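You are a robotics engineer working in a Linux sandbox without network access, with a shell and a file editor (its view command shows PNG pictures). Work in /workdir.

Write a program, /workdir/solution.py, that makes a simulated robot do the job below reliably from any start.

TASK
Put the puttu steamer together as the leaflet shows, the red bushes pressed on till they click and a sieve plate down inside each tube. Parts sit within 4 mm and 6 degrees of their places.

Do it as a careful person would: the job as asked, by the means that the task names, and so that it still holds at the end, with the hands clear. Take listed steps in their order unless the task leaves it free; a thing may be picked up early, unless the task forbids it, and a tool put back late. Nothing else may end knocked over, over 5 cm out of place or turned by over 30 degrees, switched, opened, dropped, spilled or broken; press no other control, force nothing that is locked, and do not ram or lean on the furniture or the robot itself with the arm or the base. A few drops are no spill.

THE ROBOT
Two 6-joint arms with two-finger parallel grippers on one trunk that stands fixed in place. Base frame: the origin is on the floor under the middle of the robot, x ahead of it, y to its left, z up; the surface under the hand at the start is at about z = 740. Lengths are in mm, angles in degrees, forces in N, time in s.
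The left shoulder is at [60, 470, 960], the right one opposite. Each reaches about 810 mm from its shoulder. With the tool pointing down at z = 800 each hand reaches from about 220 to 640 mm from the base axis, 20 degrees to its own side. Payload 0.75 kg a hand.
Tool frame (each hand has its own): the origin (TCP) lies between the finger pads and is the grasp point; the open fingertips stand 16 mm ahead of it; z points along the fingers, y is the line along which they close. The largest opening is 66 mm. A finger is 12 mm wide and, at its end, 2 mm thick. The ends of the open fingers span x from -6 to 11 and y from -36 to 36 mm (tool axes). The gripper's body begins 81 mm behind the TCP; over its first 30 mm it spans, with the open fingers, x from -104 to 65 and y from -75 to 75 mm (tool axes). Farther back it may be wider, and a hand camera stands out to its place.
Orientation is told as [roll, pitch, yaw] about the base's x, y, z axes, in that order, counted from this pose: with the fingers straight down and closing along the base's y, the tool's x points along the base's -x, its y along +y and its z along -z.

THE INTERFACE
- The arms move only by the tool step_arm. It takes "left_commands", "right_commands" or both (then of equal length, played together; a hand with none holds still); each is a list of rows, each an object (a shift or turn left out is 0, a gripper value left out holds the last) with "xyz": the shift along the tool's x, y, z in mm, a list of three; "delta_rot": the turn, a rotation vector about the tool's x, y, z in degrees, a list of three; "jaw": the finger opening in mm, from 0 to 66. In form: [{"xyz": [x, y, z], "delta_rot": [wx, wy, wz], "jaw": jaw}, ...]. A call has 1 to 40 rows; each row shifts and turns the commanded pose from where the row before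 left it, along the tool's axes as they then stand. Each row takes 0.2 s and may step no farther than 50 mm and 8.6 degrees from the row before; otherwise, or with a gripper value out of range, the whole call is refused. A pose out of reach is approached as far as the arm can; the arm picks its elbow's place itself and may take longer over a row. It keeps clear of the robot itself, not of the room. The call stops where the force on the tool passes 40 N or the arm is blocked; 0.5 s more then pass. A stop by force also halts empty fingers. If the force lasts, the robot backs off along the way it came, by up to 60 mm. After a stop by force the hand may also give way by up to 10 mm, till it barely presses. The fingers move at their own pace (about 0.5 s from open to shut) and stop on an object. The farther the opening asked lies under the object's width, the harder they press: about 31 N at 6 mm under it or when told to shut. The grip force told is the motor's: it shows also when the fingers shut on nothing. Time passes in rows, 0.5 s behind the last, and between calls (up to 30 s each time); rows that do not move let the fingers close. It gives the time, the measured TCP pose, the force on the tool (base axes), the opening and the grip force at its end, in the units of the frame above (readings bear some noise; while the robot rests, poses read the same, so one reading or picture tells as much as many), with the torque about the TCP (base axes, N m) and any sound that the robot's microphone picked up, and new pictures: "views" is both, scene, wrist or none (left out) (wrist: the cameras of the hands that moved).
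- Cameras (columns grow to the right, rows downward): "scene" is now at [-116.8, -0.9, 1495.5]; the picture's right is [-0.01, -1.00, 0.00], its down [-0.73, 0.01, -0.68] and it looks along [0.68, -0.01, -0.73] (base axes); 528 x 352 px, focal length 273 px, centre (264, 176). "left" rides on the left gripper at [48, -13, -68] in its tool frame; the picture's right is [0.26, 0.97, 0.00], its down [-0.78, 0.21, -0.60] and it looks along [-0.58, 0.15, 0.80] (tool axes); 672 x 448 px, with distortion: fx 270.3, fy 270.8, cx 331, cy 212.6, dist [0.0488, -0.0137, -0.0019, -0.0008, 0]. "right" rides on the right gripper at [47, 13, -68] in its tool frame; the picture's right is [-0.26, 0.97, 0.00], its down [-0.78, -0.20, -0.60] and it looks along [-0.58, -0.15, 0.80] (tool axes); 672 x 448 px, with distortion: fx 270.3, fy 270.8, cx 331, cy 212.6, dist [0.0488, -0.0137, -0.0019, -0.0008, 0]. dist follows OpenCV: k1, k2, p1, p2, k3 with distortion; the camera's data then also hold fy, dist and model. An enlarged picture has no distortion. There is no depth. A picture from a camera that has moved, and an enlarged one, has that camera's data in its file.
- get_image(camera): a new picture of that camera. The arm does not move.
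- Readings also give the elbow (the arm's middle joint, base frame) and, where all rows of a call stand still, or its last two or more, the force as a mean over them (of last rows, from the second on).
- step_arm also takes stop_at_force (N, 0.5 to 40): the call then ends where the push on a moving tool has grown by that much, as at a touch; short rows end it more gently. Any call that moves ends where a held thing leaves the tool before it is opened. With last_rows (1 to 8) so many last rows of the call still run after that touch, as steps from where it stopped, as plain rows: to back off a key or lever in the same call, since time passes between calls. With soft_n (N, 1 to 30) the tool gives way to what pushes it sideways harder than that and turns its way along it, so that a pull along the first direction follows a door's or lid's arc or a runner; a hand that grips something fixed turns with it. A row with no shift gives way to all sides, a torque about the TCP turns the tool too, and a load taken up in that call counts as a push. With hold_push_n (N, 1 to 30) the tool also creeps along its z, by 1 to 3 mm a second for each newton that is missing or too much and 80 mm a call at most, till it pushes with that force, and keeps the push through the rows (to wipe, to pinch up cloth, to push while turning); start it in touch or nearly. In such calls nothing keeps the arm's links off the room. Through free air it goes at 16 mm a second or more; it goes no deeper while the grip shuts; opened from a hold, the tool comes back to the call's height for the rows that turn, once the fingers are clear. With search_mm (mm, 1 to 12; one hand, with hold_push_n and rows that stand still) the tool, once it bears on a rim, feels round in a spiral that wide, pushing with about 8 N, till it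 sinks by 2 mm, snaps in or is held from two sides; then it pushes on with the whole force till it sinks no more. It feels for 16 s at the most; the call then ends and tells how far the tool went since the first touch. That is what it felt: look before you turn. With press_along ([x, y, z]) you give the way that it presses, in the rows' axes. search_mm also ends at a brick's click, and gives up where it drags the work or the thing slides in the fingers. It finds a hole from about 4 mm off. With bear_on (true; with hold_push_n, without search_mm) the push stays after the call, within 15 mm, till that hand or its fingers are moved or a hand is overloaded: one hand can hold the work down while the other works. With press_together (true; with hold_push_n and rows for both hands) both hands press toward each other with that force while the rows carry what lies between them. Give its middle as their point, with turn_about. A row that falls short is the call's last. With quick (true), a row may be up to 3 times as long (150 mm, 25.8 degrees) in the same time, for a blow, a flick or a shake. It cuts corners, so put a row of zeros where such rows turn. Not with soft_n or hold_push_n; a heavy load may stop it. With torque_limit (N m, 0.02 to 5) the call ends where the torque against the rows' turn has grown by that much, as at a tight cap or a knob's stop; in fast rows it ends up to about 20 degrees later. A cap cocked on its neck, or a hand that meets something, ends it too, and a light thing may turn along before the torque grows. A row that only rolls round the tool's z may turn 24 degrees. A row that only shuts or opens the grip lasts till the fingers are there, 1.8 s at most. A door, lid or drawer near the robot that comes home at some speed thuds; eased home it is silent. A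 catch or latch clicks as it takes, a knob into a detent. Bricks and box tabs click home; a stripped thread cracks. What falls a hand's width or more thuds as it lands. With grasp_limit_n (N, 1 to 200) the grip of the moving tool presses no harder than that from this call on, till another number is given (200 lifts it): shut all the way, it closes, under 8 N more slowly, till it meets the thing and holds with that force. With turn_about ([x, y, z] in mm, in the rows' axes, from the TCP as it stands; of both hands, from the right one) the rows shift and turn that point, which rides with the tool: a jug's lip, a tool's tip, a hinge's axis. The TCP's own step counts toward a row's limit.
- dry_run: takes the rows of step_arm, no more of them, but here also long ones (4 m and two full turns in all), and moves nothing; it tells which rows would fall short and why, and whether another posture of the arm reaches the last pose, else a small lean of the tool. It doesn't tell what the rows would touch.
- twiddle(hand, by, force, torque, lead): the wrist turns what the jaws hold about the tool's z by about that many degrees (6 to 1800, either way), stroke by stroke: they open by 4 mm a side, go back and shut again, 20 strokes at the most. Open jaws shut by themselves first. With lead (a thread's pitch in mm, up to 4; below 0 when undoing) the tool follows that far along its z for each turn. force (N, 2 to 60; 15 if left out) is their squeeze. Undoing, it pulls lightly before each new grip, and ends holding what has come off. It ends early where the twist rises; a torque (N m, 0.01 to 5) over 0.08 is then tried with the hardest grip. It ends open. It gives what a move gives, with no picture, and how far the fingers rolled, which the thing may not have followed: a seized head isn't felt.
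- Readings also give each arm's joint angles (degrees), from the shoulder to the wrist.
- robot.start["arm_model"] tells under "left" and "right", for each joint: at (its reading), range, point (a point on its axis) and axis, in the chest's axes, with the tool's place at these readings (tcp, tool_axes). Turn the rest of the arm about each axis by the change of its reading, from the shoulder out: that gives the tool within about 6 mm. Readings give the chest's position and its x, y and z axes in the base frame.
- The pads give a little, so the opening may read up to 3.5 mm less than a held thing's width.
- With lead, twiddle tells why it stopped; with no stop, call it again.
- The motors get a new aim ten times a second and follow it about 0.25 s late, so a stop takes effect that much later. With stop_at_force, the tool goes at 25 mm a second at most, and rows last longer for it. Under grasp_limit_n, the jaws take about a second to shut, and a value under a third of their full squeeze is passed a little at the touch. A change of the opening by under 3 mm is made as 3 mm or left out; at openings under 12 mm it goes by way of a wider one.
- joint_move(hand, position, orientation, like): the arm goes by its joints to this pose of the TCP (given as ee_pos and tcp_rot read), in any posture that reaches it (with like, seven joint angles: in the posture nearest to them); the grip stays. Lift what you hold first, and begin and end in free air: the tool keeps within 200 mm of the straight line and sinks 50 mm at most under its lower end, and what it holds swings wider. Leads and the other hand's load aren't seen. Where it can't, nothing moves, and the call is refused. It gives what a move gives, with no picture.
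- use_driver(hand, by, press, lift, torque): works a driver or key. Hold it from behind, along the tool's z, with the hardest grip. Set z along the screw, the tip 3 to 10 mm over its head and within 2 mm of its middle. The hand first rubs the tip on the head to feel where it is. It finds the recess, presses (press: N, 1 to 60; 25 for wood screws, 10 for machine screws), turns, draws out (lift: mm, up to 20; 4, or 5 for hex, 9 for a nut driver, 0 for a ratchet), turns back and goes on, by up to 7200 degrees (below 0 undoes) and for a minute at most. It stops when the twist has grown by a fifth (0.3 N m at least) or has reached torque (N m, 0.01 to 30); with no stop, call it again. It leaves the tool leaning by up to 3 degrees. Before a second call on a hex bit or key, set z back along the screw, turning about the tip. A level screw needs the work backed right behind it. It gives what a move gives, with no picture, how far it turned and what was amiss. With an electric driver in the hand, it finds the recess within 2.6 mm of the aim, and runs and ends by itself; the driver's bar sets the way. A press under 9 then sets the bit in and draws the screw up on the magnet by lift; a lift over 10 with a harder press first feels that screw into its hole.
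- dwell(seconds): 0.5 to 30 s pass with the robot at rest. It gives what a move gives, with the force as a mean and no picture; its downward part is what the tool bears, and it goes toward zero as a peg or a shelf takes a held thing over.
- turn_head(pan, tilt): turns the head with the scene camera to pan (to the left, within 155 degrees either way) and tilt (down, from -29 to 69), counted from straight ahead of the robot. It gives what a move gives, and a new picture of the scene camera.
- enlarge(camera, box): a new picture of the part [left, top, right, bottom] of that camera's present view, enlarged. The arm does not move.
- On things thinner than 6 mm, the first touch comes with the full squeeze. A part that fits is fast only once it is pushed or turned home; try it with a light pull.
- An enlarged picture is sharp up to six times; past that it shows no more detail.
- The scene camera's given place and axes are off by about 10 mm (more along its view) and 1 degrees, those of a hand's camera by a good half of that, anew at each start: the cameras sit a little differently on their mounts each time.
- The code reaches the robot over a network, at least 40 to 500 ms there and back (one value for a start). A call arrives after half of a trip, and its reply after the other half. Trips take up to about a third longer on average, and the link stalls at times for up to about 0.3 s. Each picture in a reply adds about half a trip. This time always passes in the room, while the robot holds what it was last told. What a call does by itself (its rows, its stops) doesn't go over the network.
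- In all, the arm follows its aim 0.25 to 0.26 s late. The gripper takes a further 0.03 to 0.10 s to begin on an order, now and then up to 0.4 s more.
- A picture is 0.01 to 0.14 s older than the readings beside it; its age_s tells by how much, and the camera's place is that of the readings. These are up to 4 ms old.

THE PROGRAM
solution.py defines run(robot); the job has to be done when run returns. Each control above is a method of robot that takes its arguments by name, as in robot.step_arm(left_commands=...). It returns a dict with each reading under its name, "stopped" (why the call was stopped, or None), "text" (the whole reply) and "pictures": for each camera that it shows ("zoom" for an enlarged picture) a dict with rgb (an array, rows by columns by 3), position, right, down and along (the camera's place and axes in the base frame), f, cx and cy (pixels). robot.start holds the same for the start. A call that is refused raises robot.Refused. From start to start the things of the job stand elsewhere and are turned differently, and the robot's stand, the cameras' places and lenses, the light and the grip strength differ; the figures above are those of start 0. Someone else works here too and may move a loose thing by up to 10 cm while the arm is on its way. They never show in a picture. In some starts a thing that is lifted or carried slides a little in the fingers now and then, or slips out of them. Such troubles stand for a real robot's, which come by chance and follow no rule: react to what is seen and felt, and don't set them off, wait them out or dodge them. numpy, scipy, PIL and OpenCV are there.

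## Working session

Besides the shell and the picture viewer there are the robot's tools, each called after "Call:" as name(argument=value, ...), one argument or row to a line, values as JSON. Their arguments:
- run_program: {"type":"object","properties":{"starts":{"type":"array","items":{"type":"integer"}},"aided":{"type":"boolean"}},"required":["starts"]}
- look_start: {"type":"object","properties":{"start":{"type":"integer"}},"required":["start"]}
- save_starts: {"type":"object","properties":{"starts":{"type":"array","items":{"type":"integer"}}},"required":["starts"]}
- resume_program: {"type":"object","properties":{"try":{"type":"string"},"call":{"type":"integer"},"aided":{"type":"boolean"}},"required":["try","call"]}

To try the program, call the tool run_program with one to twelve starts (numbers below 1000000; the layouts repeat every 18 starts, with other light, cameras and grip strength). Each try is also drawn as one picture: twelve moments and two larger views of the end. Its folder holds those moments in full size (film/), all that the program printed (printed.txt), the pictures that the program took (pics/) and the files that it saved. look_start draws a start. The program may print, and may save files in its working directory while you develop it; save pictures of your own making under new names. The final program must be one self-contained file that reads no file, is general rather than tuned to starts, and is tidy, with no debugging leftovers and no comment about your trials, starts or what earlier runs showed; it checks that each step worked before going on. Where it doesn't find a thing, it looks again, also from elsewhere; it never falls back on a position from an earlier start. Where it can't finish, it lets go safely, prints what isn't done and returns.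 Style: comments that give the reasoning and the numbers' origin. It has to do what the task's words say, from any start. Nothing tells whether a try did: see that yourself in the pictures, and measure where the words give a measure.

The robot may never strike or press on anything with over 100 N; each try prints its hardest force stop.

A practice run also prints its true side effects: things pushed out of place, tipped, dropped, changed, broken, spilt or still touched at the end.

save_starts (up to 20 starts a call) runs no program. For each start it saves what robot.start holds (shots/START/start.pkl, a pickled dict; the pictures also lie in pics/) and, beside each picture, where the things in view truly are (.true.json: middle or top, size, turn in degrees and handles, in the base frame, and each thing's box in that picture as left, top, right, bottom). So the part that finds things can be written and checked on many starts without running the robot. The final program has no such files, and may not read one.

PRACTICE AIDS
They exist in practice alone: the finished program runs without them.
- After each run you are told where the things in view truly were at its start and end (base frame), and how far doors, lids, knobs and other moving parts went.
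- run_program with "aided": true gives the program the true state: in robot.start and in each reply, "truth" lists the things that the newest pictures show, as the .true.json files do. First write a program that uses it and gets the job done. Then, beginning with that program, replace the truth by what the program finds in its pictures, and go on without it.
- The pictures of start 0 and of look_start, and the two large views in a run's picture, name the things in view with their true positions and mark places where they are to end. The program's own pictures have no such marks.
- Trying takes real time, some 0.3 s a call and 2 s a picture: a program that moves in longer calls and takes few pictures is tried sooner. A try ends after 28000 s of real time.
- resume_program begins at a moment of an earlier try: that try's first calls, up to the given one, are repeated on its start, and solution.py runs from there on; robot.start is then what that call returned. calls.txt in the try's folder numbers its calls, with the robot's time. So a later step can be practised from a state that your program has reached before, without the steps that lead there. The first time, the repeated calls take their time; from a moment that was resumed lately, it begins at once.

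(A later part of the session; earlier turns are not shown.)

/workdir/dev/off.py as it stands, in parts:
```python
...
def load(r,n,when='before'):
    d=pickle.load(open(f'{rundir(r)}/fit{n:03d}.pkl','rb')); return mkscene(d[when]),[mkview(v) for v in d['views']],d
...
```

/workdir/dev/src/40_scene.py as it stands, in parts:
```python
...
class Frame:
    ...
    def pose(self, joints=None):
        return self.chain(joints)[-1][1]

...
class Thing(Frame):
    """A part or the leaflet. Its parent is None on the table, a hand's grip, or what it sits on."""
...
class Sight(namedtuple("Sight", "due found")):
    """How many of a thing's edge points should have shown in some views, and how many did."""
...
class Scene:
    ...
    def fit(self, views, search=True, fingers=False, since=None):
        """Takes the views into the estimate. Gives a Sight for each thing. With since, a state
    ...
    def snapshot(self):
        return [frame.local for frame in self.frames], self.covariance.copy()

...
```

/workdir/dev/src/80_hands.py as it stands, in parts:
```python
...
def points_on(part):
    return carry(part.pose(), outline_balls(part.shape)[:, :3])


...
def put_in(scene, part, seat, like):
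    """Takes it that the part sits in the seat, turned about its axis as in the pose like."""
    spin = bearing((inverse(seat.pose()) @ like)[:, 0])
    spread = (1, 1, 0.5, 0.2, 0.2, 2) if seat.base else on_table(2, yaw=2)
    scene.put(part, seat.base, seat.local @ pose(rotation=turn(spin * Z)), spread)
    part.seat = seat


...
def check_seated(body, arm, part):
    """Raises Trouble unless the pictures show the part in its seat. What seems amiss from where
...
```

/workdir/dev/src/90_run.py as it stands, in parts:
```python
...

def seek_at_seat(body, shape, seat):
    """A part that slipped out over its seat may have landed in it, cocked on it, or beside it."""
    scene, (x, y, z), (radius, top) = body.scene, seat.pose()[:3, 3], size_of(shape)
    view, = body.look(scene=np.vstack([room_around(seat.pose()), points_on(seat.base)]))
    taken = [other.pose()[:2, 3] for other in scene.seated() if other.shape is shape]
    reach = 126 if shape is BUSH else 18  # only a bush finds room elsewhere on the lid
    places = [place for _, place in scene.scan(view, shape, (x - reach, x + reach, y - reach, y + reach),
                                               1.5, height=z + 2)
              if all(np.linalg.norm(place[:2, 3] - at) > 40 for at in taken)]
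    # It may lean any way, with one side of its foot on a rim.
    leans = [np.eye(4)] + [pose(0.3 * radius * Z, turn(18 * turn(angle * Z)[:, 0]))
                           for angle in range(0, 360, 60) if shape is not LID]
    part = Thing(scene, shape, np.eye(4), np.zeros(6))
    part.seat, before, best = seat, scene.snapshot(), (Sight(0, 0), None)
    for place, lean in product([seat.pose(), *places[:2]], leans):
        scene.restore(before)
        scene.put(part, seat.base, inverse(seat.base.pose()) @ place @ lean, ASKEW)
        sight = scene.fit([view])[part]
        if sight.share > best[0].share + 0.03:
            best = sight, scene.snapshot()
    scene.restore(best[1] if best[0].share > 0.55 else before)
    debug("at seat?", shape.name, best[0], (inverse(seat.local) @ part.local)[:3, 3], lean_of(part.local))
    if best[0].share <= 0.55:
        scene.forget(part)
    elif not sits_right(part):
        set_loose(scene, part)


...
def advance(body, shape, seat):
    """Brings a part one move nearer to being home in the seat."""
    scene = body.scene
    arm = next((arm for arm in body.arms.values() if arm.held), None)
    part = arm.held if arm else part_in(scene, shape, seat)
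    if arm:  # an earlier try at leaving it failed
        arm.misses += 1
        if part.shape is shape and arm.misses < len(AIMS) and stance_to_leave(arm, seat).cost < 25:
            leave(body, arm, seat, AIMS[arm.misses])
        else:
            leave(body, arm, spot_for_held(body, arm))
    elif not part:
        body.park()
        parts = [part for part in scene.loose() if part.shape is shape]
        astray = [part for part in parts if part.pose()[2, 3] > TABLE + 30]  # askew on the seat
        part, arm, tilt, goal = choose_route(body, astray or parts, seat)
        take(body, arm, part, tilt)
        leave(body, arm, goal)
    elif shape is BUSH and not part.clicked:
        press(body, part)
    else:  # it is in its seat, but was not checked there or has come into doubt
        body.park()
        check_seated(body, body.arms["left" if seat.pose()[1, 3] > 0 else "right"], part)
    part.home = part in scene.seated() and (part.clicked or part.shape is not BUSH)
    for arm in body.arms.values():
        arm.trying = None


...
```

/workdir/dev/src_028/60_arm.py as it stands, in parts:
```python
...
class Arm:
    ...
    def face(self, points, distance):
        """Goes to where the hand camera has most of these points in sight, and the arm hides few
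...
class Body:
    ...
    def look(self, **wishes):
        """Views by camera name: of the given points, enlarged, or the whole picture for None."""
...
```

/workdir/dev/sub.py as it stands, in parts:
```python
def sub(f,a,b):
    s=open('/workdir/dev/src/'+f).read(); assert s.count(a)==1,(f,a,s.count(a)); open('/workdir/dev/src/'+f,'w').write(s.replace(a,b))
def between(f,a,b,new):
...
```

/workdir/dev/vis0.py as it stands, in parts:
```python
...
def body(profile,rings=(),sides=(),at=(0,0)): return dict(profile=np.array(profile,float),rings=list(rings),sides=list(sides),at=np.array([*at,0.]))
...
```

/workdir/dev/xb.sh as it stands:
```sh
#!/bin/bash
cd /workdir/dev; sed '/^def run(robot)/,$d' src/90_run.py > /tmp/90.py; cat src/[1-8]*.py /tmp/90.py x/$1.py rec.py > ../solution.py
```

View /workdir/runs/034_start41/film.png

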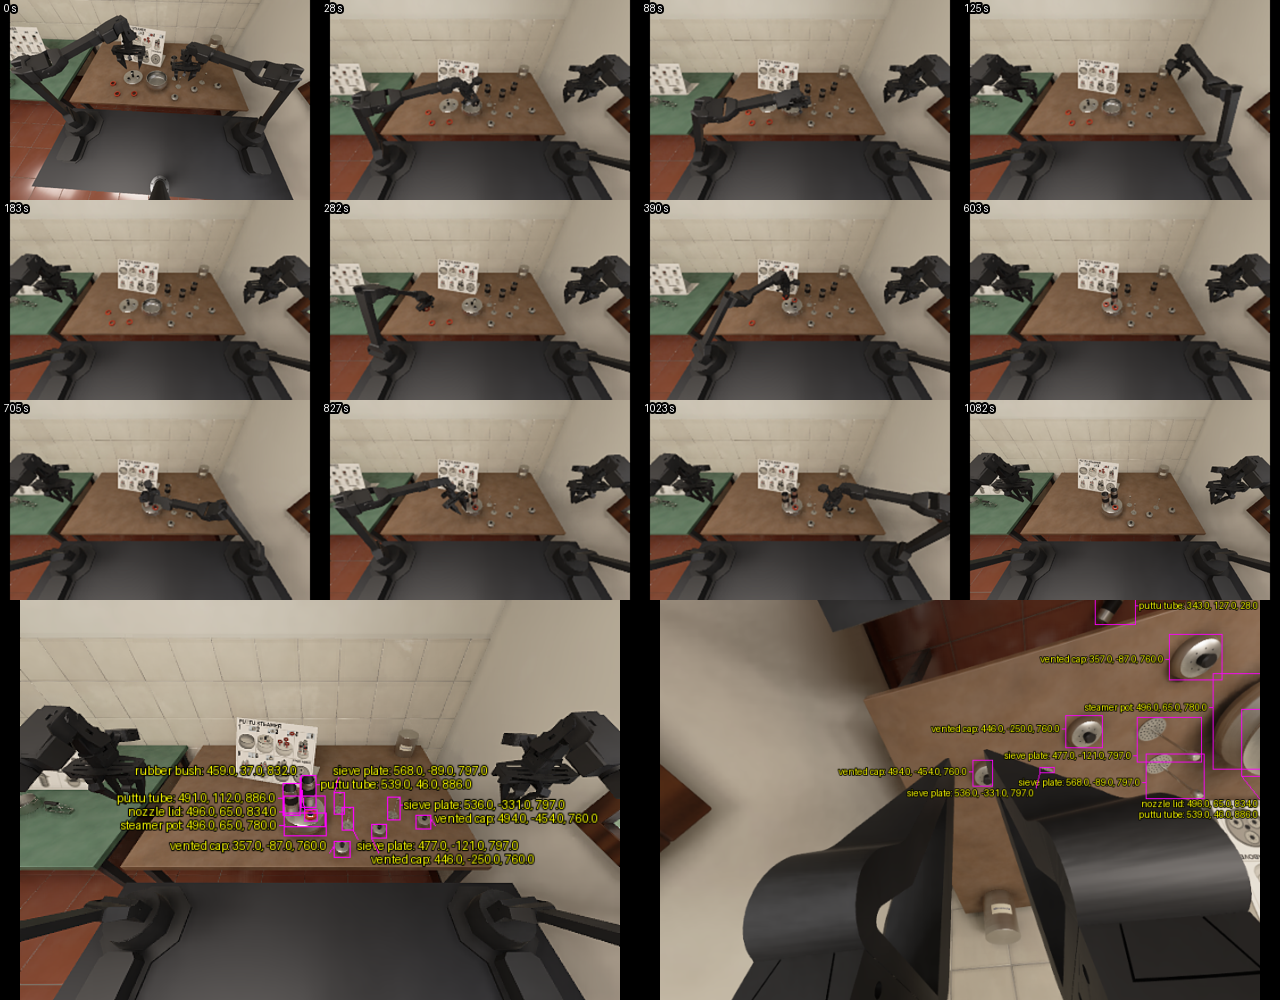

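```bash
cd /workdir; python3 -c "
import pickle
s=pickle.load(open('shots/0/start.pkl','rb'))
print([ (j['at'],j['range']) for j in s['arm_model']['right']['joints']] if 'joints' in s['arm_model']['right'] else s['arm_model']['right'])
"; sed -n '/^68[8-9] /p;/^69[0-9] /p;/^70[0-3] /p' runs/034_start41/replies.txt | cut -c1-220; grep -E "^ ?(69[5-9]|700)" runs/034_start41/calls.txt | cut -c1-200; grep -l "out of reach" runs/0[23]*/debug.txt
```

```text
{'at': [21.56, 5.81, 0.0, 84.0, 0.11, 90.87, 21.41], 'range': [[-175.0, 175.0], [-104.0, 70.0], [0.0, 0.0], [2.0, 178.0], [-175.0, 175.0], [-105.0, 126.0], [-175.0, 175.0]], 'point': [[60.0, -470.0, -48.0], [60.0, -470.0, 0.0], [60.0, -470.0, 0.0], [143.3, -437.1, 292.4], [329.4, -363.6, 293.1], [422.4, -326.8, 293.4], [421.1, -327.1, 188.7]], 'axis': [[0.0, 0.0, 1.0], [-0.3674, 0.93, 0.0], [0.0, 0.0, 0.0], [-0.3674, 0.93, 0.0], [0.93, 0.3674, 0.0033], [-0.3675, 0.93, 0.0019], [-0.0117, -0.0026, -0.9999]], 'slides': [False, False, False, False, False, False, False], 'tcp': [420.1, -327.3, 93.7], 'tool_axes': [[-0.9999, -0.0018, 0.0109], [-0.0018, 1.0, -0.0025], [-0.0109, -0.0026, -0.9999]]}
688 step_arm t=775.0 l:[248.3, 450.2, 1136.9] F[0.4, -1.0, 0.3] w37.6 g0.1 r:[458.2, 29.8, 974.9] F[0.3, 2.0, 0.8] w55.4 g33.4
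689 step_arm t=775.9 l:[248.3, 450.2, 1136.9] F[-0.2, 0.1, -0.2] w37.6 g0.0 r:[458.2, 29.9, 974.6] F[-2.4, -5.1, 0.2] w60.4 g0.1
690 step_arm t=776.9 l:[248.3, 450.2, 1136.9] F[-0.5, 0.9, 0.8] w37.6 g0.0 r:[458.3, 29.8, 974.3] F[-2.5, -4.3, 0.1] w0.0 g25.7
691 dwell t=778.5 l:[248.3, 450.2, 1136.9] F[0.5, -0.4, -0.6] w37.6 g0.0 r:[458.3, 29.9, 974.1] F[-1.7, -3.8, -0.2] w0.0 g25.8
692 step_arm t=779.8 l:[248.3, 450.2, 1136.9] F[0.5, 0.3, 0.3] w37.6 g0.1 r:[458.4, 29.3, 974.1] F[-2.5, -3.5, -0.9] w14.9 g0.0
693 joint_move t=784.1 l:[248.3, 450.1, 1136.9] F[-0.2, -1.3, -0.1] w37.6 g0.0 r:[458.9, 30.4, 976.3] F[-1.5, -1.8, -0.7] w14.9 g0.0
694 step_arm t=784.9 l:[248.3, 450.2, 1136.9] F[-0.5, 0.3, 0.3] w37.6 g0.0 r:[458.7, 29.5, 976.3] F[-1.2, -2.0, -3.1] w14.9 g0.0
695 step_arm t=785.6 l:[248.3, 450.1, 1136.9] F[0.1, -0.7, 0.0] w37.6 g0.0 r:[459.2, 29.5, 980.6] F[-0.8, -2.1, -3.3] w14.9 g0.1
696 step_arm t=786.4 l:[248.3, 450.1, 1136.9] F[0.0, 0.4, 0.6] w37.6 g0.0 r:[459.1, 28.8, 984.6] F[-0.2, -1.5, -3.4] w14.9 g0.1
697 step_arm t=787.1 l:[248.3, 450.2, 1136.9] F[-0.1, 0.8, 0.4] w37.6 g0.1 r:[459.3, 29.4, 1004.5] F[-0.1, -0.1, -3.4] w14.9 g0.0
698 step_arm t=787.9 l:[248.3, 450.2, 1136.9] F[-0.4, -0.6, -0.1] w37.6 g0.1 r:[458.0, 29.0, 1012.8] F[0.3, -0.1, -3.3] w14.9 g0.0
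699 step_arm t=792.8 l:[248.3, 450.1, 1136.9] F[-0.3, 0.0, 0.8] w37.6 g0.1 r:[327.1, -396.7, 1113.0] F[6.1, 2.8, 3.3] w14.9 g0.1
700 dwell t=794.3 l:[248.3, 450.2, 1136.9] F[0.2, -0.7, 0.8] w37.6 g0.1 r:[326.8, -396.9, 1112.8] F[4.3, 2.1, 2.7] w14.9 g0.1
701 joint_move t=799.1 l:[248.3, 450.1, 1136.9] F[0.1, 0.1, -0.7] w37.6 g0.0 r:[324.0, -397.6, 1113.1] F[1.8, 1.4, -3.0] w14.9 g0.1
702 step_arm t=800.5 l:[248.3, 450.2, 1136.9] F[0.5, 0.0, -0.9] w37.6 g0.2 r:[243.7, -451.0, 1135.6] F[3.1, 0.6, 4.2] w14.9 g0.1
695 785.6 s step_arm
696 786.4 s step_arm
697 787.1 s step_arm
698 787.9 s step_arm
699 792.8 s step_arm
700 794.3 s dwell
runs/022_start1/debug.txt
runs/022_start3/debug.txt
runs/034_start41/debug.txt
```

```bash
cd /workdir/dev; cp -r src src_034; cat sub.py; cat > /tmp/e1.py <<'EOF'
import sys; sys.path.insert(0,'/workdir/dev')
from sub import *
sub('90_run.py','''    part = Thing(scene, shape, np.eye(4), np.zeros(6))
    part.seat, before, best = seat, scene.snapshot(), (Sight(0, 0), None)
''','''    part = Thing(scene, shape, seat.pose(), np.zeros(6))
    put_in(scene, part, seat, seat.pose())
    # The head alone cannot tell higher from nearer, so a hand looks from another side.
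    views, arm = [view], arm_near(body, seat)
    if arm.face(points_on(part), 260):
        views += body.look(**{arm.side: None})
    before, best = scene.snapshot(), (Sight(0, 0), None)
''')
sub('90_run.py','sight = scene.fit([view])[part]\n        if sight.share > best','sight = scene.fit(views)[part]\n        if sight.share > best')
sub('90_run.py','''check_seated(body, body.arms["left" if seat.pose()[1, 3] > 0 else "right"], part)''','''check_seated(body, arm_near(body, seat), part)''')
sub('90_run.py','''def seek_at_seat(''','''def arm_near(body, seat):
    return body.arms["left" if seat.pose()[1, 3] > 0 else "right"]


def seek_at_seat(''')
EOF
python3 /tmp/e1.py; sed -n 25,62p src/90_run.py
```

```text
def sub(f,a,b):
    s=open('/workdir/dev/src/'+f).read(); assert s.count(a)==1,(f,a,s.count(a)); open('/workdir/dev/src/'+f,'w').write(s.replace(a,b))
def between(f,a,b,new):
    s=open('/workdir/dev/src/'+f).read(); i=s.index(a); j=s.index(b,i) if b else len(s); open('/workdir/dev/src/'+f,'w').write(s[:i]+new+s[j:])
    return None


def arm_near(body, seat):
    return body.arms["left" if seat.pose()[1, 3] > 0 else "right"]


def seek_at_seat(body, shape, seat):
    """A part that slipped out over its seat may have landed in it, cocked on it, or beside it."""
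    scene, (x, y, z), (radius, top) = body.scene, seat.pose()[:3, 3], size_of(shape)
    view, = body.look(scene=np.vstack([room_around(seat.pose()), points_on(seat.base)]))
    taken = [other.pose()[:2, 3] for other in scene.seated() if other.shape is shape]
    reach = 126 if shape is BUSH else 18  # only a bush finds room elsewhere on the lid
    places = [place for _, place in scene.scan(view, shape, (x - reach, x + reach, y - reach, y + reach),
                                               1.5, height=z + 2)
              if all(np.linalg.norm(place[:2, 3] - at) > 40 for at in taken)]
    # It may lean any way, with one side of its foot on a rim.
    leans = [np.eye(4)] + [pose(0.3 * radius * Z, turn(18 * turn(angle * Z)[:, 0]))
                           for angle in range(0, 360, 60) if shape is not LID]
    part = Thing(scene, shape, seat.pose(), np.zeros(6))
    put_in(scene, part, seat, seat.pose())
    # The head alone cannot tell higher from nearer, so a hand looks from another side.
    views, arm = [view], arm_near(body, seat)
    if arm.face(points_on(part), 260):
        views += body.look(**{arm.side: None})
    before, best = scene.snapshot(), (Sight(0, 0), None)
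    for place, lean in product([seat.pose(), *places[:2]], leans):
        scene.restore(before)
        scene.put(part, seat.base, inverse(seat.base.pose()) @ place @ lean, ASKEW)
        sight = scene.fit(views)[part]
        if sight.share > best[0].share + 0.03:
            best = sight, scene.snapshot()
    scene.restore(best[1] if best[0].share > 0.55 else before)
    debug("at seat?", shape.name, best[0], (inverse(seat.local) @ part.local)[:3, 3], lean_of(part.local))
    if best[0].share <= 0.55:
        scene.forget(part)
    elif not sits_right(part):
        set_loose(scene, part)
```

```bash
cd /workdir/dev; awk 'length>100{print FILENAME":"FNR": "$0}' src/*.py | grep -v "debug(" | cut -c1-150; python3 -m pyflakes --version; python3 -m pycodestyle --version; python3 --version
```

```text
src/10_base.py:137:     """Balls (x, y, z, radius) that fill the hand, in the tool frame; sizes as seen from the side."""
src/20_shapes.py:68:      + [Line(way * BOARD_WIDTH / 2 * Y, way * BOARD_WIDTH / 2 * Y + 0.4 * BOARD_TOP, BRIGHT, way * Y)
src/30_view.py:23:             cv2.GaussianBlur(picture["rgb"].astype(np.float32), (0, 0), 0.8) + 14).transpose(2, 0, 1)
src/30_view.py:62:         for edge_map, (u, v) in zip(self.edge_maps(edges), np.round(edges.pixel).astype(int) - reach):
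src/30_view.py:88:         offset = steps[2:-2][best] + (before - after) / 2 / np.minimum(before - 2 * peak + after, -1e-6)
src/30_view.py:108:         self.slope = np.stack([view.project(carry(inverse(eye), self.point + 0.1 * axis)) - self.pixel
src/40_scene.py:46:         self.shape, self.squash, self.round = shape, np.eye(4), shape.name not in ("pot", "lid", "leaflet")
src/40_scene.py:114:         return [thing for thing in self.things if thing.parent is None and thing.shape is not LEAFLET]
src/40_scene.py:166:                     edges = edges.only(edges.cue == BRIGHT)  # its plate shows only against the table
src/40_scene.py:228:             moves = np.array([inverse(old) @ frame.local for old, frame in zip(places, self.frames)])
src/40_scene.py:254:                 if sights[thing].share > 0.4 and sights[thing].found > 1.3 * best[0][thing].found + 5:
src/50_plan.py:7:         rings = [(pose((*shoulder[:2], 0)), 0, 70, DECK_TOP, 990) for shoulder in SHOULDERS.values()]
src/50_plan.py:24:                           (place, (BOARD_TOP[0] / 2, -half, 0), (BOARD_DEPTH, half, BOARD_TOP[2] / 2))]
src/50_plan.py:38:         in_rings, in_boxes = (balls[:, :3] @ frames[:, :3, :3].transpose(0, 2, 1) + frames[:, None, :3, 3]
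src/50_plan.py:118:         """Tool poses that lead from start to goal with margin, or as much as the ends have; or None."""
src/50_plan.py:125:         hang = max((self.hand[:, 3] - self.hand[:, :3] @ tool[2, :3]).max() for tool in (start, goal))
src/50_plan.py:130:             if all(self.clear(tool, margins, STRETCH) for n in (2, 0, 1, 3) for tool in tools[n::4]):
src/50_plan.py:139:         heights = sorted(np.arange(low + 15, 1230, 30), key=lambda z: abs(z - cruise) + 500 * (z < cruise))
src/60_arm.py:64:         self.body.call(self.body.robot.joint_move, hand=self.side, position=self.aim[:3, 3].tolist(),
src/60_arm.py:91:         play, and what it then lacks is laid to its droop. Gives how far a point of the tool is off."""
src/60_arm.py:163:                     self.scene.hidden(joints, body.jaws, self.scene.cameras[camera].pose(joints)[:3, 3],
src/60_arm.py:226:         pictures = {camera: self.robot.get_image(camera=camera)["pictures"][camera] if points is None
src/60_arm.py:233:         return [View(picture, camera, {side: before[side] + share * (self.joints[side] - before[side])
src/60_arm.py:245:         tiles = [[self.robot.enlarge(camera="scene", box=[u, v, u + width, v + height])["pictures"]["zoom"]
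src/60_arm.py:246:                   for u in range(0, 4 * width, width)] for v in range(top, top + rows * height, height)]
src/70_survey.py:62:             detect(body.scene, view, (max(x - 110, TABLE_BOX[0]), x + 110, y - 120, y + 120), spread=4)
src/80_hands.py:27:     """The point of the tool that takes a part. A steep tilt serves reach, and so do the fingertips."""
src/80_hands.py:32:     """An upright part's pose in a tilted tool's frame, with that point at that height on its axis."""
src/80_hands.py:59:             leeways = np.array([leeway(arm.joints_for(raised(tool, height))) for height in (0, rise)])
src/80_hands.py:63:                 cost += 8 * np.exp(-((apart[:3, 3] / 40) ** 2 + (turn_vector(apart[:3, :3]) / 20) ** 2).sum())
src/80_hands.py:112:                 onward = (stance_costs(arms[second], part, place, 15) + leaves[second]).min() + detour
src/80_hands.py:276:         sight = inspect(body, arm, part, seat.pose(), jump=ASKEW if seat.base else on_table(8, yaw=4))[part]
src/80_hands.py:288:     stances = [(best_stance(arm.planner(opening, without=[bush]), seat.pose(), hold, 40), tilt, arm, hold)
src/90_run.py:4: STEPS = ((LID, POT, [MIDDLE]), (BUSH, LID, NOZZLES), (TUBE, BUSH, [MIDDLE]), (SIEVE, TUBE, [MIDDLE]),
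src/90_run.py:21:         for seat in sorted(seats, key=lambda seat: (not part_in(scene, shape, seat), -seat.pose()[0, 3])):
src/90_run.py:38:     places = [place for _, place in scene.scan(view, shape, (x - reach, x + reach, y - reach, y + reach),
Python 3.13.15
python3.13: No module named pyflakes
python3.13: No module named pycodestyle
```

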